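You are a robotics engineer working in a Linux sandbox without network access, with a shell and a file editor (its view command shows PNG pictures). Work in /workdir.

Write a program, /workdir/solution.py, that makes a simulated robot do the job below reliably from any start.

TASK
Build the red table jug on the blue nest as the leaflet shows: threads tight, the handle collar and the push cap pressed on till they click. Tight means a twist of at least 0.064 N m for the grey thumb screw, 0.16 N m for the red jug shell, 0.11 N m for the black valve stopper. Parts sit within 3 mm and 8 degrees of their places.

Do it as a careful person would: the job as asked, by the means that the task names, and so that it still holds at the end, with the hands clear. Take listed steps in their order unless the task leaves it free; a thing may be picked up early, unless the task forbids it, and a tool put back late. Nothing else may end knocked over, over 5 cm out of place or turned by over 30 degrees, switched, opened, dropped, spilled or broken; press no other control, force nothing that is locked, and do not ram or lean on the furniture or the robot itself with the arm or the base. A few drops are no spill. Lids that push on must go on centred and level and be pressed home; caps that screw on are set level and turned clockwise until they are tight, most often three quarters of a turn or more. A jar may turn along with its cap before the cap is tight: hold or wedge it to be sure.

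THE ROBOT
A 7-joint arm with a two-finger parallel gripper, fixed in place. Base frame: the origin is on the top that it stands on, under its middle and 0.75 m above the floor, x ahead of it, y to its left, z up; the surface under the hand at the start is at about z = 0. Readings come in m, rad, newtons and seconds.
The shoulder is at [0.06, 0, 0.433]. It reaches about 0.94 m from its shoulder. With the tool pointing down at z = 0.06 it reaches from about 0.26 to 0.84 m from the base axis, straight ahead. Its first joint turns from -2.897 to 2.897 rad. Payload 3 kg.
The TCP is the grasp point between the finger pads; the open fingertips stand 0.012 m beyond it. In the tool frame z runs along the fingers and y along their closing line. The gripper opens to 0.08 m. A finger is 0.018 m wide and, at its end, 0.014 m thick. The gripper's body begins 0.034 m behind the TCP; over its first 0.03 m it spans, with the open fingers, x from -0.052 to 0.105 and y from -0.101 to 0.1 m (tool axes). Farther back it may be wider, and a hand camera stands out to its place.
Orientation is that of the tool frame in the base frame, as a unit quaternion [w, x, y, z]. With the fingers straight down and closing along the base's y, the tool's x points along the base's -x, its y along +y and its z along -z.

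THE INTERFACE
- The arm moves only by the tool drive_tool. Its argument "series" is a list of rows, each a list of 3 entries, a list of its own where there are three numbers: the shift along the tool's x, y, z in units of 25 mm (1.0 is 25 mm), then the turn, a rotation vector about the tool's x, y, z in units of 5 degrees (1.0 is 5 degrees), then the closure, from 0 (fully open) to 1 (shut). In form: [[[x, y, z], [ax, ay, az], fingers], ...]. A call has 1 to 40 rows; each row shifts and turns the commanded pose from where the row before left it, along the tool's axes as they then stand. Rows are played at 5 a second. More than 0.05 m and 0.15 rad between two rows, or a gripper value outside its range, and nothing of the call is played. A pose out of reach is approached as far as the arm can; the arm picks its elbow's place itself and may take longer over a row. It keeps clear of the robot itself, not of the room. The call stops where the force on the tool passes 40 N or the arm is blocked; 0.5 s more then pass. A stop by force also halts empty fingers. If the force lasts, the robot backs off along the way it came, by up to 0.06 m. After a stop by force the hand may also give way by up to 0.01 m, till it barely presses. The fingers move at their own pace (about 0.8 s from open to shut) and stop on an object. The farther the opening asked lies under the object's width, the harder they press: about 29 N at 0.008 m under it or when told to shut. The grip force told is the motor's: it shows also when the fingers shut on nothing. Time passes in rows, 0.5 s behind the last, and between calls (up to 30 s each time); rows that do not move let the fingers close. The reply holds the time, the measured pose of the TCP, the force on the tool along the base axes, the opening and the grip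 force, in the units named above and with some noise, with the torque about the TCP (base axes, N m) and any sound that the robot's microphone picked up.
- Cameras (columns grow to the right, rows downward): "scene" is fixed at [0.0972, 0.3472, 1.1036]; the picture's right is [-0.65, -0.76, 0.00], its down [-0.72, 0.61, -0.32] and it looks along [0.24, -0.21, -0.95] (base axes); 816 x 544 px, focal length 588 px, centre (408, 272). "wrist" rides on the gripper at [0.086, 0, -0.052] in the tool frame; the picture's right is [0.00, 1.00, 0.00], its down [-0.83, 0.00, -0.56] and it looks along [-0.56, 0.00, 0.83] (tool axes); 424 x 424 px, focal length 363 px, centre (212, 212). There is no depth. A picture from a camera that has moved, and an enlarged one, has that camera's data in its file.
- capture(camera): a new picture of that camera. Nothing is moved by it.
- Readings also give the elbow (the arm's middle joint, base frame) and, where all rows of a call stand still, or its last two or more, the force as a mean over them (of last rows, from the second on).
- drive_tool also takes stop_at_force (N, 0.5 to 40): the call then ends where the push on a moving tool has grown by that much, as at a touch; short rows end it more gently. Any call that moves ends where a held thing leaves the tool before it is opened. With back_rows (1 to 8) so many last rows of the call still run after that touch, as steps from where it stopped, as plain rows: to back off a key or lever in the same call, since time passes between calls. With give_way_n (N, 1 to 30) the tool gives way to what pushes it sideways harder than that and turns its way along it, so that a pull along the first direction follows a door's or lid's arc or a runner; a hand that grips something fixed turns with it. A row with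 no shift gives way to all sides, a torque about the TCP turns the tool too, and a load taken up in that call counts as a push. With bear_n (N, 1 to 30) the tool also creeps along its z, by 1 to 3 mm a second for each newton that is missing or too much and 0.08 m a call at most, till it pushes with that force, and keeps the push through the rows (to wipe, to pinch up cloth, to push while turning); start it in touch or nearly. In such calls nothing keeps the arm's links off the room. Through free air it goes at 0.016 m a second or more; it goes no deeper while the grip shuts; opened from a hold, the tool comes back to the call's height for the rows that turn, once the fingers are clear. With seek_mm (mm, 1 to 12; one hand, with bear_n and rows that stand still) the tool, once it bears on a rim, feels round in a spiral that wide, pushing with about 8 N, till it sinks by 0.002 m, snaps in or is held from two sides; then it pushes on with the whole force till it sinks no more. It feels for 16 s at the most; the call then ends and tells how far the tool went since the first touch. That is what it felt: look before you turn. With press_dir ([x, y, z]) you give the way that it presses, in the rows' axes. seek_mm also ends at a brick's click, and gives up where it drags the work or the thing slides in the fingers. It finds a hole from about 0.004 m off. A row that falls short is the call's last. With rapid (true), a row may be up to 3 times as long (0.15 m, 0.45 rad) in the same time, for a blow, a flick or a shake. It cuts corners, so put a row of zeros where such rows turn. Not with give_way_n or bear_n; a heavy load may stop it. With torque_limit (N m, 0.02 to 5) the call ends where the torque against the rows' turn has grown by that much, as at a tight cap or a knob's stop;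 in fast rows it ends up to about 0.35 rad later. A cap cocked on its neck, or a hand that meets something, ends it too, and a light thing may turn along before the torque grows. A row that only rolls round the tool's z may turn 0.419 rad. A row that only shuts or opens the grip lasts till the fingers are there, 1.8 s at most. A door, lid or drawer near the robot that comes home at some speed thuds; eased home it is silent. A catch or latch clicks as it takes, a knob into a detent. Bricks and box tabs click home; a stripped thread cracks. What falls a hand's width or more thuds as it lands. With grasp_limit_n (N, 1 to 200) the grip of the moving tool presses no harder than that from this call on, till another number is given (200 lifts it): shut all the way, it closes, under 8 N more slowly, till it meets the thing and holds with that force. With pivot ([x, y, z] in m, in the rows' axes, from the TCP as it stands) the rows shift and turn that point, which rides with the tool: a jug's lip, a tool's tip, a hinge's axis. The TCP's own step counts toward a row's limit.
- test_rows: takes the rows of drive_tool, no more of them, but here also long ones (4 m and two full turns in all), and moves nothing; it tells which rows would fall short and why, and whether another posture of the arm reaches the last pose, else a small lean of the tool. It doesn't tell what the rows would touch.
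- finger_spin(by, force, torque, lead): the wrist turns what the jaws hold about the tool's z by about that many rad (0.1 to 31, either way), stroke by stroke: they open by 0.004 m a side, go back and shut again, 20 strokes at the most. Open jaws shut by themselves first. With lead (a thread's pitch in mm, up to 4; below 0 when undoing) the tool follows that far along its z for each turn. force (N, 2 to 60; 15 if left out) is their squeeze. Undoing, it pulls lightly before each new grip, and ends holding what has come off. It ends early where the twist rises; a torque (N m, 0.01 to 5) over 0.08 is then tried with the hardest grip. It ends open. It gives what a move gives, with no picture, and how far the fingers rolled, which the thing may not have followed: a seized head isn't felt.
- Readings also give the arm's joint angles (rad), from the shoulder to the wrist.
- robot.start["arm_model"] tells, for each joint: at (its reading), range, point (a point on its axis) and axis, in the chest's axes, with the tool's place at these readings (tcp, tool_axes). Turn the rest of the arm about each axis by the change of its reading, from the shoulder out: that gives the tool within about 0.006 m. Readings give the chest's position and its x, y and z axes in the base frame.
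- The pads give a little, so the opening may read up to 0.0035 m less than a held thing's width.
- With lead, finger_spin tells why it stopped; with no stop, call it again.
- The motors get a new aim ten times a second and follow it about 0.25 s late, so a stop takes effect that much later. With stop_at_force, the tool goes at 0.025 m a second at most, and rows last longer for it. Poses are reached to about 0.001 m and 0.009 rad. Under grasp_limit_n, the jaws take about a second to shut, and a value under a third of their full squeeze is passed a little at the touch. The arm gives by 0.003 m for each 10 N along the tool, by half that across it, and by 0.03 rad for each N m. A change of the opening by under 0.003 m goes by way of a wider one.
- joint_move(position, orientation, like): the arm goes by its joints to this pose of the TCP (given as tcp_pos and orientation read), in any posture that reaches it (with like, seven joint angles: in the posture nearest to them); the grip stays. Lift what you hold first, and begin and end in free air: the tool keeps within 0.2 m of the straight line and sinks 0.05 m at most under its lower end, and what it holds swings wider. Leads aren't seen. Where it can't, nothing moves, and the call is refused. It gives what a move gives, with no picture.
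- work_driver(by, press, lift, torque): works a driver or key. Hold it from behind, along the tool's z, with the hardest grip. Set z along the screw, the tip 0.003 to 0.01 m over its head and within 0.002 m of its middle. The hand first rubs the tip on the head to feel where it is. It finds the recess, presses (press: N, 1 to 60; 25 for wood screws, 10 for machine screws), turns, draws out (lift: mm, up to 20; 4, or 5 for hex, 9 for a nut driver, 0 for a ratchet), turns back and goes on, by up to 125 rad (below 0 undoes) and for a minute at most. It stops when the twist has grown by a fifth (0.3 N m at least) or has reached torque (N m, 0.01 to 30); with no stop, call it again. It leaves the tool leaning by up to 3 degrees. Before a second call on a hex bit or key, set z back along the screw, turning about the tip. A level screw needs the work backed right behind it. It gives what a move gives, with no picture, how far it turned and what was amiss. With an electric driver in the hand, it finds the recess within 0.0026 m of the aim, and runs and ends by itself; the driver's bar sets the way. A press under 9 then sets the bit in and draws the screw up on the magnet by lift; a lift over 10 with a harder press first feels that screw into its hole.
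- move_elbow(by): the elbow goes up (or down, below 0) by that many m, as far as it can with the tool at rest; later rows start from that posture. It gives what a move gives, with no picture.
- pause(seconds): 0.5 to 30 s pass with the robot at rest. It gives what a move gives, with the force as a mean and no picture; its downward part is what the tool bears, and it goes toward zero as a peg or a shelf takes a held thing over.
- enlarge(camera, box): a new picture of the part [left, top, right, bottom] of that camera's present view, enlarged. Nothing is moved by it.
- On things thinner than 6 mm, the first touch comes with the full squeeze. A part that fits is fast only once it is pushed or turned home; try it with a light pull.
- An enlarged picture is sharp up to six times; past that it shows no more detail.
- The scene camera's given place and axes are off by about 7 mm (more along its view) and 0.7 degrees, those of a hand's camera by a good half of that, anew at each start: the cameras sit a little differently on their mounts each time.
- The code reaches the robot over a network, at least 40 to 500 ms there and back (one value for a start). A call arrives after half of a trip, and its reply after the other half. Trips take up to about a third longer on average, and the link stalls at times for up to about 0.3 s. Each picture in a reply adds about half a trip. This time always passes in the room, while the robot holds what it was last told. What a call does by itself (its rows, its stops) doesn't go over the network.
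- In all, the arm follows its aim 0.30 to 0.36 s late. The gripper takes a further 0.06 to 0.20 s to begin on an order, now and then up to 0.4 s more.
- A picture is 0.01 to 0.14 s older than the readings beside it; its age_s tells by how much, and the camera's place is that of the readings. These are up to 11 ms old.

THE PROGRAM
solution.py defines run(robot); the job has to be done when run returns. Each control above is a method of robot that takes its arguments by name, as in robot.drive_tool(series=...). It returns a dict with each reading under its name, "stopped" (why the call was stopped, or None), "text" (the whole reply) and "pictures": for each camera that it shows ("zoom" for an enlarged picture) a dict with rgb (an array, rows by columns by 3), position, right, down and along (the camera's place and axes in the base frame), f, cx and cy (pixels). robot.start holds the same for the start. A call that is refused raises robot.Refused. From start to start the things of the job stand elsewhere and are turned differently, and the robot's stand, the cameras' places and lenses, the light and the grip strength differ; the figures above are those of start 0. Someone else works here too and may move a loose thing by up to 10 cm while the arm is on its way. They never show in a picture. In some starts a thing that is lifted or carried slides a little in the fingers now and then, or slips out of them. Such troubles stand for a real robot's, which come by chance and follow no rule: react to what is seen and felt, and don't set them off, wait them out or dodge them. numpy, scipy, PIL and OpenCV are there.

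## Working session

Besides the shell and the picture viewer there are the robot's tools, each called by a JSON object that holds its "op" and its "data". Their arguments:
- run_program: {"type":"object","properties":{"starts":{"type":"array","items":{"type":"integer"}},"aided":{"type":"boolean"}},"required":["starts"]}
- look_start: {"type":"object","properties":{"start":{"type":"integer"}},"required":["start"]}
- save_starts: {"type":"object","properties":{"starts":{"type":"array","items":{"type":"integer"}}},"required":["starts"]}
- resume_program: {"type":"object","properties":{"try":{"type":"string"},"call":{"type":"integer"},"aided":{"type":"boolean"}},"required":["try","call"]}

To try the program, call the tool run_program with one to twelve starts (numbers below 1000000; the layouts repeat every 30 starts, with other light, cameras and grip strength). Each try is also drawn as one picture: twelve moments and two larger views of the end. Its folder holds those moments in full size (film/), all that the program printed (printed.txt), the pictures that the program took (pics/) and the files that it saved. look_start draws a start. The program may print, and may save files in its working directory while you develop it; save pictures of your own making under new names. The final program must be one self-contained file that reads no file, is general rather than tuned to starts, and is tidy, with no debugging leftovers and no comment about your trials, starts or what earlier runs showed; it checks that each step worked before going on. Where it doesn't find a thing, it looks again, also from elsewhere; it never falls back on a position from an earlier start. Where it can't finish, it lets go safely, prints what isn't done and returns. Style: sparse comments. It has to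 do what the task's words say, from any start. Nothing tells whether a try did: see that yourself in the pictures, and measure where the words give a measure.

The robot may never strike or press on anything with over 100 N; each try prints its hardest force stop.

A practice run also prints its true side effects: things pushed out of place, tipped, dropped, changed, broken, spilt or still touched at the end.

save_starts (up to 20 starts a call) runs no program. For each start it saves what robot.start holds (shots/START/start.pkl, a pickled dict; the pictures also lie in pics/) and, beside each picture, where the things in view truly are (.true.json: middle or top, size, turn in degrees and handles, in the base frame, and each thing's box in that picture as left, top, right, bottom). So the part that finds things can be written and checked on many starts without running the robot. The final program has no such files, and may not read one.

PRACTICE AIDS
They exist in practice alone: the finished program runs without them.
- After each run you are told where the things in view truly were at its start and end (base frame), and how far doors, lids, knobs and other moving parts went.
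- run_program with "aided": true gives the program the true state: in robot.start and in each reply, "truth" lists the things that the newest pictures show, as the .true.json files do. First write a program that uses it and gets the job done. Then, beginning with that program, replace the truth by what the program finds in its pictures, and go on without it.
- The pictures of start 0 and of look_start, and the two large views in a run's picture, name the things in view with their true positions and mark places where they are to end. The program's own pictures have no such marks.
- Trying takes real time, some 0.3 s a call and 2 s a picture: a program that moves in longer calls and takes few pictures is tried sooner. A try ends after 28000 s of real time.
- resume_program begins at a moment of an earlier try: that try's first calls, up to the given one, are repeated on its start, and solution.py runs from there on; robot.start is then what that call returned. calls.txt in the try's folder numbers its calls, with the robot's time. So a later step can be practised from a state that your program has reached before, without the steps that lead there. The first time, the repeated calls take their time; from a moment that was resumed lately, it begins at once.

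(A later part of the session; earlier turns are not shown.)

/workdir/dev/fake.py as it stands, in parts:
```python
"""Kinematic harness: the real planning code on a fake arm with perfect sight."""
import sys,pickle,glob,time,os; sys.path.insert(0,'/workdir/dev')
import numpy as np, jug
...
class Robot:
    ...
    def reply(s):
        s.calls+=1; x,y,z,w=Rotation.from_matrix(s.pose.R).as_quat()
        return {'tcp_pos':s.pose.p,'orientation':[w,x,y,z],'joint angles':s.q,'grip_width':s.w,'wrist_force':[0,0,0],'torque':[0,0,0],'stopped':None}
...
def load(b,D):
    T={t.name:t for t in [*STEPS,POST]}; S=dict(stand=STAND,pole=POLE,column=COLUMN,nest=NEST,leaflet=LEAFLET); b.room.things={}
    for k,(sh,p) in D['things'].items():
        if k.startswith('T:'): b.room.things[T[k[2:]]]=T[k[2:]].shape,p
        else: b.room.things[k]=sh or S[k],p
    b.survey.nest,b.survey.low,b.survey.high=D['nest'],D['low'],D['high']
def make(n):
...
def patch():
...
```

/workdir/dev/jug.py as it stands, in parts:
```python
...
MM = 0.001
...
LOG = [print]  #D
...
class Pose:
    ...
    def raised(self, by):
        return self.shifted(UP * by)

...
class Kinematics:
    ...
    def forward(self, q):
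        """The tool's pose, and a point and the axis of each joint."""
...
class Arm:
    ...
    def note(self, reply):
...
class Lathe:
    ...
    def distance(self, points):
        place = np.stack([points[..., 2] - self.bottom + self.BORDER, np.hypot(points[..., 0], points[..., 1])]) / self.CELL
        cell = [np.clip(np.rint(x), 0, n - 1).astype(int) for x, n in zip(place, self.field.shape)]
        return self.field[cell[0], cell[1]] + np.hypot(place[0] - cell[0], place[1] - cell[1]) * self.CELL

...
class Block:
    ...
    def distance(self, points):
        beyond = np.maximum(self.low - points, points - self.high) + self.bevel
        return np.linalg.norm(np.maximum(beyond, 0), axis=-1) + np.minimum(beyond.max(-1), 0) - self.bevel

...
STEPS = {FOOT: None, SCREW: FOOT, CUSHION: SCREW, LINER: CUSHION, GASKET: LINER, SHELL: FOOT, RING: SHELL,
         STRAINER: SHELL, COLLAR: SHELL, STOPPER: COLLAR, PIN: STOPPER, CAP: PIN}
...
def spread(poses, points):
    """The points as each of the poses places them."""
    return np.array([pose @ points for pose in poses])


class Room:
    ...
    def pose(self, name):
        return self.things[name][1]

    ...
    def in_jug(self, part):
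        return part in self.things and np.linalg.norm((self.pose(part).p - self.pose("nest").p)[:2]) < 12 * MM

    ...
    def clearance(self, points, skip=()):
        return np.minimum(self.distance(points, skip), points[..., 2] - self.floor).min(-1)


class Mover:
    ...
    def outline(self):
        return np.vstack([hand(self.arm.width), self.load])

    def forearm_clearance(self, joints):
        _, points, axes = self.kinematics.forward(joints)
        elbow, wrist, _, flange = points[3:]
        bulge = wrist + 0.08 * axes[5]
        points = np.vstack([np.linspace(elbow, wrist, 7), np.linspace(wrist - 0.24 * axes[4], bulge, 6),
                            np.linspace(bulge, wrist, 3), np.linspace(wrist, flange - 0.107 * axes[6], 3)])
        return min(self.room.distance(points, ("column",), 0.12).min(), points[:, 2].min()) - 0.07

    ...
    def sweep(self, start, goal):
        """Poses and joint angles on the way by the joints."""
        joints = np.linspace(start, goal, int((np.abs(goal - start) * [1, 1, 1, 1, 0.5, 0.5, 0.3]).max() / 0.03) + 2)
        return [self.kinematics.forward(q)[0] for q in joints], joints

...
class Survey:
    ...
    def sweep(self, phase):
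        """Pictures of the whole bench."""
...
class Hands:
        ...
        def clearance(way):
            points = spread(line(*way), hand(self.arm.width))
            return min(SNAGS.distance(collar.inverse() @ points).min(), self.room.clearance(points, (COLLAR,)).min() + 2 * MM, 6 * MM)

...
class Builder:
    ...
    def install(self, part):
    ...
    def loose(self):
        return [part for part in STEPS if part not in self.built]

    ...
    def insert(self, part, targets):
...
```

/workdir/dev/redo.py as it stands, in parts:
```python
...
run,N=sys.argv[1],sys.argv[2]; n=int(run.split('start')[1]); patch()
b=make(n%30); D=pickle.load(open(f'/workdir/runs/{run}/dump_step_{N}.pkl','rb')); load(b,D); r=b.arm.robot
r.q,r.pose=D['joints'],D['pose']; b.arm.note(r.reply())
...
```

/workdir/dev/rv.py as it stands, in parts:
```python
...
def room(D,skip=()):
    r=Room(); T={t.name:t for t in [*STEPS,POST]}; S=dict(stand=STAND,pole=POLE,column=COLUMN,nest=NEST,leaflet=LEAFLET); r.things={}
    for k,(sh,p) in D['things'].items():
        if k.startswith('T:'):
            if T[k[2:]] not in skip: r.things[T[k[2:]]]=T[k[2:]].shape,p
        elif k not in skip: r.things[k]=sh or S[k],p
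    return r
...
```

View /workdir/runs/041_start244/film.png

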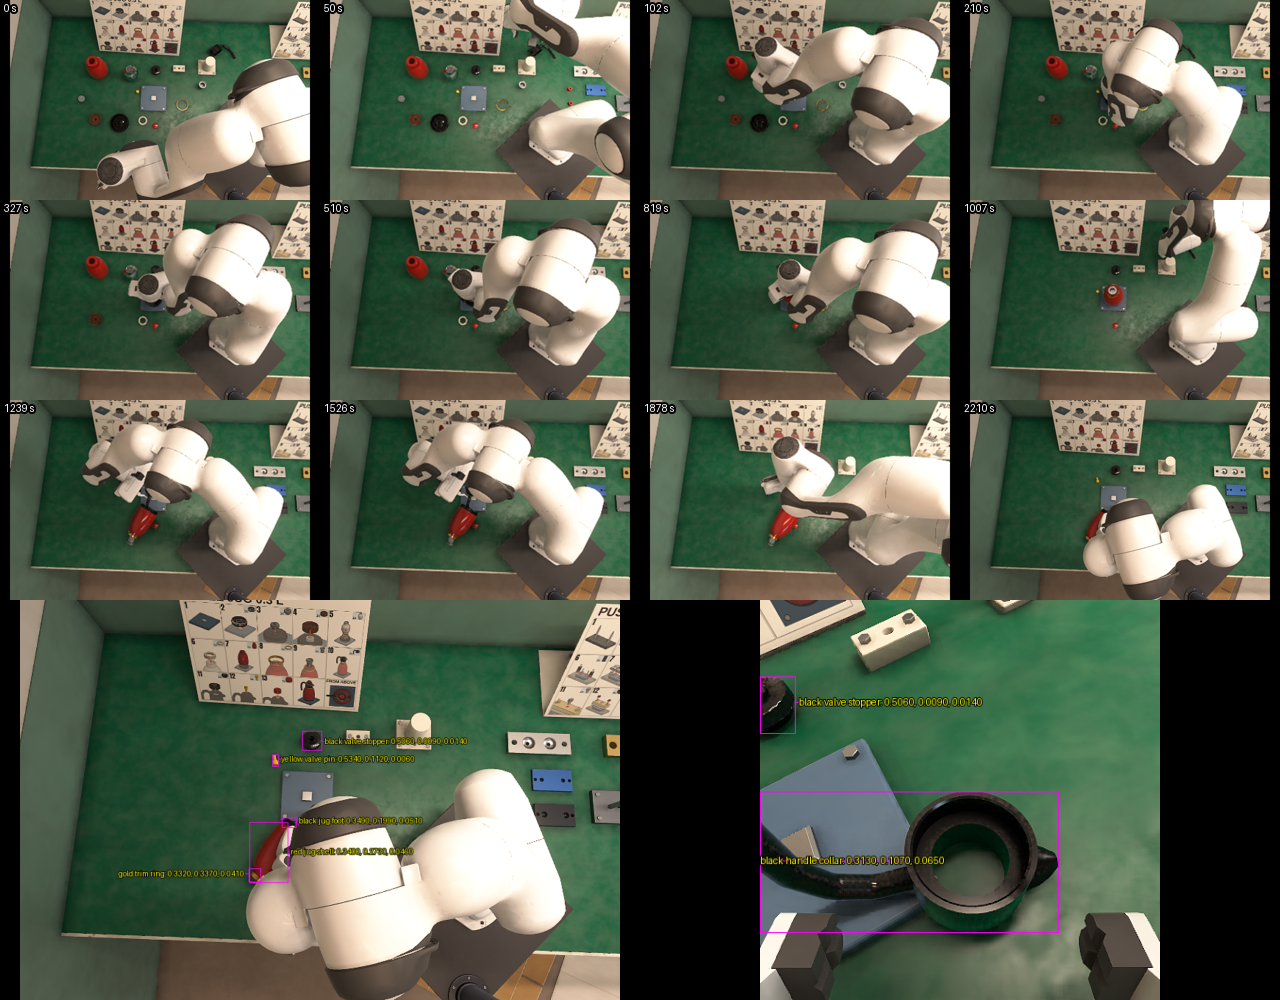

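```bash
cd /workdir; sed -n 229,246p runs/041_start244/log.txt | cut -c1-300; sed -n 645,668p runs/041_start244/calls.txt; cd dev; cat > /tmp/r3.py <<'EOF'
import sys; sys.path.insert(0,'/workdir/dev')
from fake import *
run,N=sys.argv[1],sys.argv[2]; n=int(run.split('start')[1]); patch()
b=make(n%30); D=pickle.load(open(f'/workdir/runs/{run}/dump_step_{N}.pkl','rb')); load(b,D); r=b.arm.robot
r.q,r.pose=D['joints'],D['pose']; b.arm.note(r.reply())
b.built=[p for p in STEPS if b.room.in_jug(p)]; part=b.loose()[0]
m=b.mover
j0=Arm.jump; g0=Arm.glide
def jump(s,goal,q):
    poses,ang=m.sweep(s.joints,q)
    print('jump',goal.p/MM,q,'clear',round(m.room.clearance(spread(poses,m.outline())).min()/MM),'fore',round(min(map(m.forearm_clearance,ang))/MM)); return j0(s,goal,q)
def glide(s,*g,**k):
    r=g0(s,*g,**k); print('glide',len(g),g[-1].p/MM,s.joints,'fore',round(m.forearm_clearance(s.joints)/MM)); return r
Arm.jump=jump; Arm.glide=glide
def say(*a):
    if a[0] in('move','LED','grip','held','wriggle'): print(*map(fmt,a[:5]))
    if a[0]=='touch': sys.exit()
jug.LOG[0]=say; b.install(part)
EOF
cp /tmp/r3.py trace.py; python3 trace.py 041_start244 644
```

```text
989 #644 ===== handle collar
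989 #644 move handle collar rest_on_neck slant 0.24 1.37 spot [ 0.  0. 12.] 6.00 0.00
1000 #648    true [ 331. -297.   25.] 79.00 91 [-25.  75.] tcp [ 380.7 -287.4   85.7]
1000 #648 sight handle collar [ 0.72 -0.6   0.5 ] [ 354.85 -283.82   29.97] 0.47 0.00
1003 #650    true [ 331. -297.   25.] 79.00 91 [-25.  75.] tcp [ 372.3 -286.6   59.3]
1003 #650 sight handle collar [ 0.52 -0.59  0.44] [ 354.64 -283.82   29.91] 0.44 0.00
1010 #656    true [ 331. -298.   25.] 79.00 92 [-25.  74.] tcp [ 367.7 -286.9   37.5]
1010 #656 grip handle collar [-1.47  0.2   1.13] 0.55 58.00 at [ 354.57 -284.21   29.92]
1012 #658    true [ 331. -298.   47.] 79.00 92 [-2. 97.] tcp [ 366.9 -287.2   60. ]
1012 #658 held handle collar [-0.12  0.03 -0.05] 0.05 0.84 0.84 58.00 at [ 352.32 -284.23   53.54]
1022 #661 HEARD thud
1022 #662    true [394. 132. 180.] -64.00 3 [121. 238.] tcp [413.9 118.  212.4]
1022 #662 held handle collar [-2.6  -0.64 -0.13] 4.20 0.64 0.23 57.40 at [407.59 116.93 197.16]
1022 #662 SLID handle collar [-2.6  -0.64 -0.13] 4.20
1036 #671    stop stopped in row 21: the force on the tool changed by as much as was asked; the commanded pose now lies on the r [0.10 -0.10 0.50]
1038 #672 touch [0. 0. 0.] 16.34 [ 0.03 -0.81 16.34] [-0.13 -0.48  1.99]
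1042 #675 lead [-39.9   55.57   0.  ] [ 0.04 -0.52  2.62]
1043 #677    true [396. 132. 160.] -60.00 1 [103. 217.] tcp [415.9 118.7 192.7]
645 994.7 s drive_tool
646 998.6 s joint_move
647 1000.3 s drive_tool
648 1000.5 s capture
649 1002.6 s drive_tool
650 1002.8 s capture
651 1004.7 s drive_tool
652 1005.8 s drive_tool
653 1006.8 s drive_tool
654 1007.9 s drive_tool
655 1010.0 s drive_tool
656 1010.2 s capture
657 1011.6 s drive_tool
658 1011.8 s capture
659 1014.5 s drive_tool
660 1021.0 s joint_move
661 1022.5 s drive_tool
662 1022.7 s capture
663 1024.1 s drive_tool
664 1025.2 s drive_tool
665 1026.2 s drive_tool
666 1027.3 s drive_tool
667 1028.3 s drive_tool
668 1029.4 s drive_tool
move handle collar rest_on_neck slant 0.24
jump [ 380.15 -285.73  201.09] [-0.73  0.19  0.04  2.5  -0.25  0.67 -3.45] clear 26 fore 50
glide 2 [ 380.15 -285.73   86.09] [-0.69  0.52 -0.03  2.42 -0.35  0.42 -3.34] fore 50
glide 1 [ 373.39 -285.52   58.91] [-0.69  0.6  -0.04  2.4  -0.39  0.36 -3.32] fore 50
glide 1 [ 368.81 -285.38   40.48] [-0.67  0.65 -0.07  2.39 -0.38  0.31 -3.32] fore 50
glide 1 [ 368.08 -285.36   37.56] [-0.67  0.66 -0.07  2.39 -0.38  0.31 -3.32] fore 50
grip handle collar [ 0.  0. -0.] 0.60 59.00
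glide 1 [ 368.08 -285.36   59.56] [-0.69  0.59 -0.05  2.42 -0.39  0.35 -3.32] fore 50
held handle collar [ 0.  0. -0.] 0.00 0.60
glide 1 [ 368.08 -285.36  264.56] [-0.7   0.    0.    2.52 -0.2   0.82 -3.52] fore 50
jump [416.12 119.07 264.56] [0.27 0.64 0.   1.82 0.09 2.05 0.05] clear 27 fore 50
glide 2 [416.12 119.07 211.74] [ 0.28  0.75 -0.01  1.8   0.09  1.97  0.04] fore 50
held handle collar [0. 0. 0.] 0.00 0.60
glide 1 [416.12 119.07 199.74] [0.27 0.77 0.   1.79 0.08 1.95 0.05] fore 50
glide 1 [416.12 119.07 174.74] [0.27 0.83 0.01 1.76 0.08 1.92 0.05] fore 50
```

```bash
cd /workdir; cat > solution.py <<'EOF'
import numpy as np
def run(robot):
    s=robot.start
    print({k:s[k] for k in ('time','tcp_pos','orientation','joint angles','grip_width','wrist_force','heard') if k in s})
    print(s['text'][:600])
    r=robot.capture(camera='scene')
    for t in r.get('truth') or (): print(t['name'],t['centre'],t['yaw'],t['tilt'])
EOF
cd dev; cat > /tmp/r4.py <<'EOF'
s=open('/workdir/dev/trace.py').read()
s=s.replace("    print('jump'","""    if len(m.load):
        for p,a in list(zip(poses,ang))[::2]:
            L=p@m.load; c=m.room.distance(p@m.outline()); print('   ',p.p/MM,'low',L[np.argmin(L[:,2])]/MM,round(c.min()/MM))
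    print('jump'""")
exec(s)
EOF
python3 /tmp/r4.py 041_start244 644 | grep "low"
```

```text
    [ 368.69 -284.61  264.47] low [ 382.69 -291.94  226.  ] 40
    [ 380.98 -266.9   259.86] low [ 399.29 -266.99  220.64] 40
    [ 392.3  -248.09  255.78] low [ 407.83 -251.8   215.54] 40
    [ 402.59 -228.28  252.24] low [ 414.51 -235.57  211.27] 40
    [ 411.8  -207.57  249.25] low [ 419.39 -218.33  208.01] 40
    [ 419.86 -186.06  246.82] low [ 422.56 -200.12  205.97] 40
    [ 426.74 -163.86  244.97] low [ 424.17 -180.97  205.29] 40
    [ 432.4  -141.07  243.69] low [ 436.46 -156.99  204.9 ] 40
    [ 436.84 -117.8   242.98] low [ 435.71 -137.73  205.88] 40
    [440.04 -94.16 242.85] low [434.13 -82.96 206.7 ] 40
    [441.99 -70.25 243.27] low [434.04 -62.95 206.53] 40
    [442.72 -46.18 244.25] low [432.36 -43.12 207.51] 40
    [442.24 -22.05 245.76] low [429.26 -23.47 209.76] 40
    [440.58   2.06 247.79] low [424.92  -3.99 213.36] 40
    [437.78  26.04 250.3 ] low [397.58 126.77 217.24] 37
    [433.88  49.84 253.28] low [395.2  145.03 205.37] 29
    [428.92  73.36 256.7 ] low [389.89 159.55 194.23] 32
    [422.97  96.54 260.5 ] low [382.1  170.28 184.7 ] 38
    [416.08 119.34 264.67] low [372.48 177.39 177.59] 40
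```

{"op": "resume_program", "data": {"try": "041_start244", "call": 660, "aided": true}}

```text
start 244: the program ran to its end; ended at 1021 s after 1 calls; force stops 0; side effects: tj collar is still touched; picture: runs/042_start244/film.png
truly, at the start (base frame, m): black jug foot middle [0.428, 0.323, 0.013], turned -155.0 degrees; brown rubber cushion middle [0.523, 0.399, 0.01], turned 42.0 degrees; wide glass liner middle [0.568, 0.117, 0.056], turned 50.0 degrees; white neck gasket middle [0.36, 0.231, 0.006], turned -130.0 degrees; gold trim ring middle [0.284, 0.032, 0.005], turned -97.0 degrees; steel tea strainer middle [0.285, -0.104, 0.023], turned -11.0 degrees; yellow valve pin middle [0.483, 0.154, 0.015], turned -32.0 degrees; grey thumb screw middle [0.65, 0.383, 0.013], turned -41.0 degrees; red jug shell middle [0.706, 0.223, 0.072], turned 139.0 degrees; black handle collar middle [0.331, -0.297, 0.025], turned 79.0 degrees; black valve stopper middle [0.506, 0.009, 0.014], turned -173.0 degrees; red push cap middle [0.299, 0.204, 0.009], turned -57.0 degrees
truly, at the end (base frame, m): black jug foot middle [0.374, 0.186, 0.064], turned -166.0 degrees; gold trim ring middle [0.336, 0.313, 0.032], turned 171.0 degrees; steel tea strainer middle [0.332, 0.325, 0.027], turned 20.0 degrees; yellow valve pin middle [0.483, 0.154, 0.015], turned -32.0 degrees; red jug shell middle [0.353, 0.256, 0.046], turned 21.0 degrees; black handle collar middle [0.395, 0.133, 0.232], turned -64.0 degrees; black valve stopper middle [0.506, 0.009, 0.014], turned -173.0 degrees; red push cap middle [0.299, 0.204, 0.009], turned -57.0 degrees; jug leaflet middle [0.702, -0.063, 0.133], turned -137.0 degrees
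{'time': 1021.0, 'tcp_pos': [0.4136, 0.1186, 0.2649], 'orientation': [-0.631, -0.077, 0.769, -0.066], 'joint angles': [0.288, 0.632, -0.014, 1.833, 0.084, 2.051, 0.049], 'grip_width': 0.0575, 'wrist_force': [0.3, 0.2, 0.3]}
time: 1021.0
tcp_pos: [0.4136, 0.1186, 0.2649]
orientation: [-0.631, -0.077, 0.769, -0.066]
wrist_force: [0.3, 0.2, 0.3]
torque: [0.0, 0.0, 0.02]
grip_width: 0.0575
grasp_force: 27.0
joint angles: [0.288, 0.632, -0.014, 1.833, 0.084, 2.051, 0.049]
elbow: [0.3023, 0.0702, 0.6396]
chest position: [0.0, 0.0001, 0.4329]
chest axes: [[1.0, 0.0, 0.0], [0.0, 1.0, 0.0], [0.0, 0.0, 1.0]]
black jug foot [0.395, 0.15, 0.057] -151.0 64
brown rubber cushion [0.387, 0.176, 0.069] 15.0 65
wide glass liner [0.372, 0.222, 0.091] 33.0 65
white neck gasket [0.358, 0.268, 0.115] -162.0 65
gold trim ring [0.361, 0.261, 0.112] -121.0 64
steel tea strainer [0.358, 0.264, 0.114] 18.0 64
yellow valve pin [0.483, 0.154, 0.015] -32.0 0
grey thumb screw [0.392, 0.161, 0.062] -15.0 64
red jug shell [0.375, 0.214, 0.089] 15.0 64
black handle collar [0.395, 0.133, 0.232] -64.0 3
black valve stopper [0.506, 0.009, 0.014] -173.0 0
red push cap [0.299, 0.204, 0.009] -57.0 0
jug leaflet [0.702, -0.063, 0.133] -137.0 0
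```

```bash
cd /workdir; cat > solution.py <<'EOF'
import sys; sys.path.insert(0,'/workdir/dev')
import numpy as np, pickle
from jug import *
np.set_printoptions(precision=3,suppress=True,linewidth=200)
def run(robot):
    s=robot.start
    print({k:s[k] for k in ('time','tcp_pos','orientation','joint angles','grip_width') if k in s})
    s0=pickle.load(open('/workdir/shots/4/start.pkl','rb'))
    if 'arm_model' not in s: s['arm_model']=s0['arm_model']
    arm=Arm(robot); K=arm.kinematics; arm.closure=1
    def look():
        r=robot.capture(camera='wrist'); print('   ',[(t['name'][-6:],t['centre'],t['yaw'],t['tilt'],t['foot_top_z']) for t in r.get('truth') or () if t['name'][-5:] in('shell','ollar')])
    look()
    q0=arm.joints.copy(); q1=np.array([0.288, 0.632, -0.014, 1.833, 0.084, 2.051, 0.049])
    arm.bias=np.array(s['tcp_pos'])-K.forward(q0)[0].p; arm.note(s); print('bias',arm.bias)
    def go(q):
        t=arm.reply['time']; a=arm.joints; r=arm.jump(K.forward(q)[0],q); print(round(r['time']-t,2),'dq',q-a,'err',arm.joints-q,r['stopped'],r.get('heard'),[l for l in r['text'].split('\n') if not l.startswith(('time','tcp','orient','wrist','torque','gr','joint','elbow','chest'))])
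    for d in (0.5,1.5,3.57):
        go(q0+d*np.eye(7)[6]); go(q0)
    for sh in np.linspace(0,1,9)[1:]:
        go(q0+sh*(q1-q0)); look()
EOF
```

```text
(no output)
```

{"op": "resume_program", "data": {"try": "041_start244", "call": 659, "aided": true}}

```text
start 244: the program ran to its end; ended at 1053 s after 23 calls; force stops 0; side effects: none; picture: runs/043_start244/film.png
truly, at the start (base frame, m): black jug foot middle [0.428, 0.323, 0.013], turned -155.0 degrees; brown rubber cushion middle [0.523, 0.399, 0.01], turned 42.0 degrees; wide glass liner middle [0.568, 0.117, 0.056], turned 50.0 degrees; white neck gasket middle [0.36, 0.231, 0.006], turned -130.0 degrees; gold trim ring middle [0.284, 0.032, 0.005], turned -97.0 degrees; steel tea strainer middle [0.285, -0.104, 0.023], turned -11.0 degrees; yellow valve pin middle [0.483, 0.154, 0.015], turned -32.0 degrees; grey thumb screw middle [0.65, 0.383, 0.013], turned -41.0 degrees; red jug shell middle [0.706, 0.223, 0.072], turned 139.0 degrees; black handle collar middle [0.331, -0.297, 0.025], turned 79.0 degrees; black valve stopper middle [0.506, 0.009, 0.014], turned -173.0 degrees; red push cap middle [0.299, 0.204, 0.009], turned -57.0 degrees
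truly, at the end (base frame, m): gold trim ring middle [0.406, 0.117, 0.154], turned -96.0 degrees; steel tea strainer middle [0.406, 0.117, 0.158], turned 19.0 degrees; yellow valve pin middle [0.483, 0.154, 0.015], turned -32.0 degrees; red jug shell middle [0.407, 0.117, 0.1], turned 13.0 degrees; black handle collar middle [0.396, -0.262, 0.054], turned 9.0 degrees; black valve stopper middle [0.506, 0.009, 0.014], turned -173.0 degrees; red push cap middle [0.299, 0.204, 0.009], turned -57.0 degrees; jug leaflet middle [0.702, -0.063, 0.133], turned -137.0 degrees
-1.497] err [ 0.071  0.002 -0.07  -0.001 -0.002  0.002  0.008] None None []
5.8 dq [-0.071 -0.002  0.07   0.001  0.002 -0.002  3.562] err [-0.041  0.     0.038  0.002 -0.002 -0.005 -0.003] None None []
5.9 dq [ 0.041  0.    -0.038 -0.002  0.002  0.005 -3.567] err [ 0.057  0.    -0.058  0.     0.    -0.003 -0.002] None None []
1.6 dq [ 0.076  0.078  0.048 -0.085  0.033  0.155  0.449] err [-0.003 -0.001  0.001  0.001 -0.    -0.004 -0.002] None None []
    [(' shell', [0.407, 0.117, 0.1], 13.0, 0, [0.028, 0.171]), ('collar', [0.354, -0.242, 0.247], 58.0, 98, [0.2, 0.294])]
2.6 dq [ 0.136  0.08  -0.011 -0.086  0.034  0.156  0.449] err [-0.047 -0.001  0.046  0.003 -0.01  -0.002  0.008] the held thing left the tool; the commanded pose is now the measured one thud ['heard: thud', 'stopped: the held thing left the tool; the commanded pose is now the measured one']
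    [(' shell', [0.407, 0.117, 0.1], 13.0, 0, [0.028, 0.171]), ('collar', [0.396, -0.262, 0.054], 9.0, 180, [-0.002, 0.11])]
1.9 dq [ 0.181  0.079 -0.057 -0.088  0.043  0.154  0.439] err [-0.013  0.003  0.01  -0.001 -0.001  0.001  0.003] None None []
    [(' shell', [0.407, 0.117, 0.1], 13.0, 0, [0.028, 0.171]), ('collar', [0.396, -0.262, 0.054], 9.0, 180, [-0.002, 0.11])]
2.0 dq [ 0.146  0.076 -0.02  -0.084  0.035  0.151  0.444] err [-0.036 -0.001  0.036  0.002 -0.009 -0.002  0.011] None None []
    [(' shell', [0.407, 0.117, 0.1], 13.0, 0, [0.028, 0.171]), ('collar', [0.396, -0.262, 0.054], 9.0, 180, [-0.002, 0.11])]
1.9 dq [ 0.169  0.079 -0.046 -0.087  0.042  0.153  0.436] err [-0.01  -0.003  0.011  0.005 -0.003 -0.005  0.004] None None []
    [(' shell', [0.407, 0.117, 0.1], 13.0, 0, [0.028, 0.171]), ('collar', [0.396, -0.262, 0.054], 9.0, 180, [-0.002, 0.11])]
2.0 dq [ 0.144  0.081 -0.021 -0.09   0.036  0.157  0.443] err [-0.019 -0.004  0.017  0.006 -0.007 -0.007  0.005] None None []
    [(' shell', [0.407, 0.117, 0.1], 13.0, 0, [0.028, 0.171]), ('collar', [0.396, -0.262, 0.054], 9.0, 180, [-0.002, 0.11])]
2.0 dq [ 0.152  0.083 -0.028 -0.091  0.041  0.159  0.442] err [-0.015 -0.002  0.016  0.002 -0.004 -0.004  0.007] None None []
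    [(' shell', [0.407, 0.117, 0.1], 13.0, 0, [0.028, 0.171]), ('collar', [0.396, -0.262, 0.054], 9.0, 180, [-0.002, 0.11])]
2.0 dq [ 0.148  0.08  -0.026 -0.087  0.037  0.156  0.44 ] err [-0.005  0.     0.004  0.001 -0.002  0.    -0.002] None None []
    [(' shell', [0.407, 0.117, 0.1], 13.0, 0, [0.028, 0.171]), ('collar', [0.396, -0.262, 0.054], 9.0, 180, [-0.002, 0.11])]
```

```bash
cd /workdir; cp dev/tidy_040.py solution.py; head -9 runs/043_start244/printed.txt | cut -c1-300
```

```text
{'time': 1014.5, 'tcp_pos': [0.3662, -0.2863, 0.2648], 'orientation': [-0.003, 0.988, -0.093, -0.122], 'joint angles': [-0.778, 0.005, 0.068, 2.513, -0.183, 0.836, -3.527], 'grip_width': 0.0574}
    [(' shell', [0.407, 0.117, 0.1], 13.0, 0, [0.028, 0.171]), ('collar', [0.33, -0.297, 0.252], 79.0, 92, [0.205, 0.298])]
bias [-0. -0. -0.]
2.1 dq [0.  0.  0.  0.  0.  0.  0.5] err [ 0.01   0.002 -0.01   0.    -0.002  0.    -0.005] None None []
1.8 dq [-0.01  -0.002  0.01   0.     0.002  0.    -0.495] err [ 0.017  0.002 -0.019 -0.001  0.     0.     0.001] None None []
3.0 dq [-0.017 -0.002  0.019  0.001  0.     0.     1.499] err [ 0.036  0.    -0.035  0.002 -0.004 -0.002 -0.003] None None []
3.1 dq [-0.036  0.     0.035 -0.002  0.004  0.002 -1.497] err [ 0.071  0.002 -0.07  -0.001 -0.002  0.002  0.008] None None []
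5.8 dq [-0.071 -0.002  0.07   0.001  0.002 -0.002  3.562] err [-0.041  0.     0.038  0.002 -0.002 -0.005 -0.003] None None []
5.9 dq [ 0.041  0.    -0.038 -0.002  0.002  0.005 -3.567] err [ 0.057  0.    -0.058  0.     0.    -0.003 -0.002] None None []
```

```bash
cd /workdir; cat > dev/jm.py <<'EOF'
import sys; sys.path.insert(0,'/workdir/dev')
import numpy as np, pickle
from jug import *
np.set_printoptions(precision=3,suppress=True,linewidth=200)
def setup(robot):
    s=robot.start
    s0=pickle.load(open('/workdir/shots/4/start.pkl','rb'))
    if 'arm_model' not in s: s['arm_model']=s0['arm_model']
    arm=Arm(robot); K=arm.kinematics; arm.closure=1
    def look():
        r=robot.capture(camera='wrist'); print('   ',[(t['name'][-6:],t['centre'],t['yaw'],t['tilt']) for t in r.get('truth') or () if t['name'][-5:] in('shell','ollar')])
    def go(q,up=0):
        t=arm.reply['time']; a=arm.joints; r=arm.jump(K.forward(q)[0].raised(up),q); print(up,round(r['time']-t,2),arm.pose.p,r['stopped'],r.get('heard'))
    return arm,K,go,look,arm.joints.copy(),np.array([0.288, 0.632, -0.014, 1.833, 0.084, 2.051, 0.049])
EOF
cat > solution.py <<'EOF'
import sys; sys.path.insert(0,'/workdir/dev')
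from jm import *
def run(robot):
    arm,K,go,look,q0,q1=setup(robot)
    for sh in (.5,.65,.75,.82,.88,.94,1):
        go(q0+sh*(q1-q0)); look()
EOF
```

```text
(no output)
```

{"op": "resume_program", "data": {"try": "041_start244", "call": 659, "aided": true}}

```text
start 244: the program ran to its end; ended at 1029 s after 14 calls; force stops 0; side effects: tj collar is still touched; picture: runs/044_start244/film.png
truly, at the start (base frame, m): black jug foot middle [0.428, 0.323, 0.013], turned -155.0 degrees; brown rubber cushion middle [0.523, 0.399, 0.01], turned 42.0 degrees; wide glass liner middle [0.568, 0.117, 0.056], turned 50.0 degrees; white neck gasket middle [0.36, 0.231, 0.006], turned -130.0 degrees; gold trim ring middle [0.284, 0.032, 0.005], turned -97.0 degrees; steel tea strainer middle [0.285, -0.104, 0.023], turned -11.0 degrees; yellow valve pin middle [0.483, 0.154, 0.015], turned -32.0 degrees; grey thumb screw middle [0.65, 0.383, 0.013], turned -41.0 degrees; red jug shell middle [0.706, 0.223, 0.072], turned 139.0 degrees; black handle collar middle [0.331, -0.297, 0.025], turned 79.0 degrees; black valve stopper middle [0.506, 0.009, 0.014], turned -173.0 degrees; red push cap middle [0.299, 0.204, 0.009], turned -57.0 degrees
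truly, at the end (base frame, m): gold trim ring middle [0.406, 0.117, 0.154], turned -96.0 degrees; steel tea strainer middle [0.406, 0.117, 0.158], turned 19.0 degrees; yellow valve pin middle [0.483, 0.154, 0.015], turned -32.0 degrees; red jug shell middle [0.407, 0.117, 0.1], turned 13.0 degrees; black handle collar middle [0.396, 0.133, 0.232], turned -60.0 degrees; black valve stopper middle [0.506, 0.009, 0.014], turned -173.0 degrees; red push cap middle [0.299, 0.204, 0.009], turned -57.0 degrees; jug leaflet middle [0.702, -0.063, 0.133], turned -137.0 degrees
0 3.5 [ 0.439 -0.092  0.244] None None
    [(' shell', [0.407, 0.117, 0.1], 13.0, 0), ('collar', [0.414, -0.061, 0.245], 4.0, 87)]
0 2.1 [ 0.441 -0.028  0.246] None None
    [(' shell', [0.407, 0.117, 0.1], 13.0, 0), ('collar', [0.423, 0.007, 0.239], -23.0, 66)]
0 1.9 [0.437 0.015 0.249] None None
    [(' shell', [0.407, 0.117, 0.1], 13.0, 0), ('collar', [0.422, 0.048, 0.234], -41.0, 49)]
0 1.7 [0.433 0.044 0.253] None None
    [(' shell', [0.407, 0.117, 0.1], 13.0, 0), ('collar', [0.418, 0.075, 0.232], -51.0, 36)]
0 1.7 [0.428 0.07  0.257] None None
    [(' shell', [0.407, 0.117, 0.1], 13.0, 0), ('collar', [0.412, 0.096, 0.231], -56.0, 24)]
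0 1.6 [0.421 0.094 0.261] None None
    [(' shell', [0.407, 0.117, 0.1], 13.0, 0), ('collar', [0.404, 0.115, 0.231], -59.0, 12)]
0 1.7 [0.414 0.119 0.265] None None
    [(' shell', [0.407, 0.117, 0.1], 13.0, 0), ('collar', [0.396, 0.133, 0.232], -60.0, 1)]
```

```bash
cd /workdir; cat > solution.py <<'EOF'
import sys; sys.path.insert(0,'/workdir/dev')
from jm import *
def run(robot):
    arm,K,go,look,q0,q1=setup(robot)
    for up in (.02,0):
        if up: go(q0,up)
        go(q1,up); look()
        go(q1,.09); go(q0,.05); go(q0)
EOF
```

```text
(no output)
```

{"op": "resume_program", "data": {"try": "041_start244", "call": 659, "aided": true}}

```text
start 244: the program ran to its end; ended at 1047 s after 11 calls; force stops 0; side effects: tj collar is still touched; picture: runs/045_start244/film.png
truly, at the start (base frame, m): black jug foot middle [0.428, 0.323, 0.013], turned -155.0 degrees; brown rubber cushion middle [0.523, 0.399, 0.01], turned 42.0 degrees; wide glass liner middle [0.568, 0.117, 0.056], turned 50.0 degrees; white neck gasket middle [0.36, 0.231, 0.006], turned -130.0 degrees; gold trim ring middle [0.284, 0.032, 0.005], turned -97.0 degrees; steel tea strainer middle [0.285, -0.104, 0.023], turned -11.0 degrees; yellow valve pin middle [0.483, 0.154, 0.015], turned -32.0 degrees; grey thumb screw middle [0.65, 0.383, 0.013], turned -41.0 degrees; red jug shell middle [0.706, 0.223, 0.072], turned 139.0 degrees; black handle collar middle [0.331, -0.297, 0.025], turned 79.0 degrees; black valve stopper middle [0.506, 0.009, 0.014], turned -173.0 degrees; red push cap middle [0.299, 0.204, 0.009], turned -57.0 degrees
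truly, at the end (base frame, m): gold trim ring middle [0.377, 0.156, 0.156], turned -133.0 degrees; steel tea strainer middle [0.377, 0.157, 0.16], turned -19.0 degrees; yellow valve pin middle [0.483, 0.154, 0.015], turned -32.0 degrees; red jug shell middle [0.382, 0.152, 0.102], turned -22.0 degrees; black handle collar middle [0.33, -0.297, 0.25], turned 80.0 degrees; black valve stopper middle [0.506, 0.009, 0.014], turned -173.0 degrees; red push cap middle [0.299, 0.204, 0.009], turned -57.0 degrees; red buffer middle [0.11, -0.272, 0.011], turned -135.0 degrees; silver core plate middle [0.102, -0.414, 0.008], turned -135.0 degrees; red buffer middle [0.057, -0.219, 0.011], turned -135.0 degrees; jug leaflet middle [0.702, -0.063, 0.133], turned -137.0 degrees; blue retainer plate middle [0.014, -0.368, 0.005], turned -135.0 degrees
0.02 1.2 [ 0.366 -0.286  0.285] None None
0.02 6.4 [0.414 0.119 0.285] None None
    [(' shell', [0.407, 0.117, 0.1], 13.0, 0), ('collar', [0.396, 0.133, 0.251], -60.0, 1)]
0.09 1.6 [0.414 0.119 0.355] None None
0.05 6.4 [ 0.366 -0.286  0.315] None None
0 1.2 [ 0.367 -0.286  0.265] None None
0 6.5 [0.414 0.119 0.265] None None
    [(' shell', [0.382, 0.152, 0.102], -22.0, 6), ('collar', [0.395, 0.132, 0.232], -60.0, 4)]
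0.09 1.7 [0.414 0.119 0.355] None None
0.05 6.3 [ 0.366 -0.286  0.315] None None
0 1.3 [ 0.367 -0.286  0.265] None None
```

```bash
cd /workdir; cat > solution.py <<'EOF'
import sys; sys.path.insert(0,'/workdir/dev')
from jm import *
def run(robot):
    arm=Arm(robot); K=arm.kinematics
    q0=np.array([-0.778, 0.005, 0.068, 2.513, -0.183, 0.836, -3.527]); q1=np.array([0.288, 0.632, -0.014, 1.833, 0.084, 2.051, 0.049])
    q0[1]-=.35; q1[1]-=.35
    def go(q):
        t=arm.reply['time']
        try: r=arm.jump(K.forward(q)[0],q)
        except robot.Refused as e: return str(e)[:80]
        return round(r['time']-t,1)
    def both(tag,a,b):
        go(a); P=np.array([K.forward(q)[0].p for q in np.linspace(a,b,40)])
        print(tag,'max %.2f len %.3f sink %.3f'%(np.abs(a-b).max(),np.linalg.norm(np.diff(P,axis=0),axis=1).sum(),min(P[0,2],P[-1,2])-P[:,2].min()),go(b),go(a),go(b),go(a),flush=True)
    for sh in (.25,.5,.7,.85,1): both(f'share {sh}',q0,q0+sh*(q1-q0))
    for m in ([0,0,0,0,0,0,1],[1,0,0,0,0,0,1],[0,0,0,0,0,1,1],[1,1,1,1,1,1,0],[1,0,0,0,0,0,0]): both(str(m),q0,q0+np.array(m)*(q1-q0))
EOF
```

```text
(no output)
```

{"op": "run_program", "data": {"starts": [244], "aided": true}}

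```text
start 244: the program ran to its end; ended at 193 s after 50 calls; force stops 0; side effects: none; picture: runs/046_start244/film.png
truly, at the start (base frame, m): black jug foot middle [0.428, 0.323, 0.013], turned -155.0 degrees; brown rubber cushion middle [0.523, 0.399, 0.01], turned 42.0 degrees; wide glass liner middle [0.568, 0.117, 0.056], turned 50.0 degrees; white neck gasket middle [0.36, 0.231, 0.006], turned -130.0 degrees; gold trim ring middle [0.284, 0.032, 0.005], turned -97.0 degrees; steel tea strainer middle [0.285, -0.104, 0.023], turned -11.0 degrees; yellow valve pin middle [0.483, 0.154, 0.015], turned -32.0 degrees; grey thumb screw middle [0.65, 0.383, 0.013], turned -41.0 degrees; red jug shell middle [0.706, 0.223, 0.072], turned 139.0 degrees; black handle collar middle [0.331, -0.297, 0.025], turned 79.0 degrees; black valve stopper middle [0.506, 0.009, 0.014], turned -173.0 degrees; red push cap middle [0.299, 0.204, 0.009], turned -57.0 degrees
truly, at the end (base frame, m): black jug foot middle [0.428, 0.323, 0.013], turned -155.0 degrees; brown rubber cushion middle [0.523, 0.399, 0.01], turned 42.0 degrees; wide glass liner middle [0.568, 0.117, 0.056], turned 50.0 degrees; white neck gasket middle [0.36, 0.231, 0.006], turned -130.0 degrees; gold trim ring middle [0.284, 0.032, 0.005], turned -97.0 degrees; steel tea strainer middle [0.285, -0.104, 0.023], turned -11.0 degrees; yellow valve pin middle [0.483, 0.154, 0.015], turned -32.0 degrees; grey thumb screw middle [0.65, 0.383, 0.013], turned -41.0 degrees; red jug shell middle [0.706, 0.223, 0.072], turned 139.0 degrees; black handle collar middle [0.331, -0.297, 0.025], turned 79.0 degrees; black valve stopper middle [0.506, 0.009, 0.014], turned -173.0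 degrees; red push cap middle [0.299, 0.204, 0.009], turned -57.0 degrees
share 0.25 max 0.89 len 0.113 sink 0.000 2.2 2.3 2.2 2.2
share 0.5 max 1.79 len 0.230 sink 0.000 3.5 3.4 3.4 3.5
share 0.7 max 2.50 len 0.325 sink 0.001 4.4 4.4 4.4 4.4
share 0.85 max 3.04 len 0.396 sink 0.006 5.1 5.1 5.1 5.1
share 1 max 3.58 len 0.467 sink 0.015 5.8 5.9 5.8 5.8
[0, 0, 0, 0, 0, 0, 1] max 3.58 len 0.000 sink 0.000 5.8 5.8 5.9 5.8
[1, 0, 0, 0, 0, 0, 1] max 3.58 len 0.481 sink 0.000 5.9 6.0 5.8 5.9
[0, 0, 0, 0, 0, 1, 1] max 3.58 len 0.273 sink 0.030 5.9 5.8 5.9 5.8
[1, 1, 1, 1, 1, 1, 0] max 1.22 len 0.467 sink 0.015 2.9 2.7 2.7 2.7
[1, 0, 0, 0, 0, 0, 0] max 1.07 len 0.481 sink 0.000 2.9 2.7 2.7 2.7
```

```bash
cd /workdir; cat > solution.py <<'EOF'
import sys; sys.path.insert(0,'/workdir/dev')
from jm import *
def run(robot):
    loaded='arm_model' not in robot.start or robot.start['time']>1
    arm=setup(robot)[0]; K=arm.kinematics; arm.closure=int(loaded)
    q0=np.array([-0.778, 0.005, 0.068, 2.513, -0.183, 0.836, -3.527]); q1=np.array([0.288, 0.632, -0.014, 1.833, 0.084, 2.051, 0.049])
    def go(q):
        t=arm.reply['time']
        try: r=arm.jump(K.forward(q)[0],q)
        except robot.Refused as e: return str(e)[:80]
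        return round(r['time']-t,1) if not r['stopped'] else (round(r['time']-t,1),r['stopped'][:20],arm.joints)
    def both(tag,a,b):
        go(a); P=np.array([K.forward(q)[0].p for q in np.linspace(a,b,40)])
        print(tag,'max %.2f len %.3f sink %.3f'%(np.abs(a-b).max(),np.linalg.norm(np.diff(P,axis=0),axis=1).sum(),min(P[0,2],P[-1,2])-P[:,2].min()),go(b),go(a),round(arm.width,3),flush=True)
    for d in (.35,.2,.1,.06):
        e=np.eye(7)[1]*d; both(f'up {d}',q0-e,q1-e)
    for sh in (.5,.7,.85): both(f'share {sh}',q0-e,q0-e+sh*(q1-q0))
    for sh in (.5,.3,.15): both(f'from {sh}',q0-e+sh*(q1-q0),q1-e)
EOF
```

```text
(no output)
```

{"op": "resume_program", "data": {"try": "041_start244", "call": 659, "aided": true}}

```text
start 244: the program ran to its end; ended at 1132 s after 30 calls; force stops 0; side effects: tj collar is still touched; picture: runs/047_start244/film.png
truly, at the start (base frame, m): black jug foot middle [0.428, 0.323, 0.013], turned -155.0 degrees; brown rubber cushion middle [0.523, 0.399, 0.01], turned 42.0 degrees; wide glass liner middle [0.568, 0.117, 0.056], turned 50.0 degrees; white neck gasket middle [0.36, 0.231, 0.006], turned -130.0 degrees; gold trim ring middle [0.284, 0.032, 0.005], turned -97.0 degrees; steel tea strainer middle [0.285, -0.104, 0.023], turned -11.0 degrees; yellow valve pin middle [0.483, 0.154, 0.015], turned -32.0 degrees; grey thumb screw middle [0.65, 0.383, 0.013], turned -41.0 degrees; red jug shell middle [0.706, 0.223, 0.072], turned 139.0 degrees; black handle collar middle [0.331, -0.297, 0.025], turned 79.0 degrees; black valve stopper middle [0.506, 0.009, 0.014], turned -173.0 degrees; red push cap middle [0.299, 0.204, 0.009], turned -57.0 degrees
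truly, at the end (base frame, m): gold trim ring middle [0.406, 0.117, 0.154], turned -96.0 degrees; steel tea strainer middle [0.406, 0.117, 0.158], turned 19.0 degrees; yellow valve pin middle [0.483, 0.154, 0.015], turned -32.0 degrees; red jug shell middle [0.407, 0.117, 0.1], turned 13.0 degrees; black handle collar middle [0.365, -0.232, 0.276], turned 51.0 degrees; black valve stopper middle [0.506, 0.009, 0.014], turned -173.0 degrees; red push cap middle [0.299, 0.204, 0.009], turned -57.0 degrees; jug leaflet middle [0.702, -0.063, 0.133], turned -137.0 degrees; red buffer middle [0.11, -0.272, 0.011], turned -135.0 degrees; red buffer middle [0.057, -0.219, 0.011], turned -135.0 degrees; silver core plate middle [0.102, -0.414, 0.008], turned -135.0 degrees
up 0.35 max 3.58 len 0.467 sink 0.015 5.9 5.8 0.057
up 0.2 max 3.58 len 0.456 sink 0.018 5.9 5.8 0.057
up 0.1 max 3.58 len 0.443 sink 0.020 6.1 6.2 0.057
up 0.06 max 3.58 len 0.437 sink 0.020 6.3 6.2 0.057
share 0.5 max 1.79 len 0.216 sink 0.000 3.5 3.4 0.057
share 0.7 max 2.50 len 0.304 sink 0.003 4.4 4.4 0.057
share 0.85 max 3.04 len 0.371 sink 0.010 5.3 5.2 0.057
from 0.5 max 1.79 len 0.221 sink 0.000 3.5 3.4 0.057
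from 0.3 max 2.50 len 0.309 sink 0.004 4.5 4.6 0.057
from 0.15 max 3.04 len 0.373 sink 0.011 5.4 5.4 0.057
```

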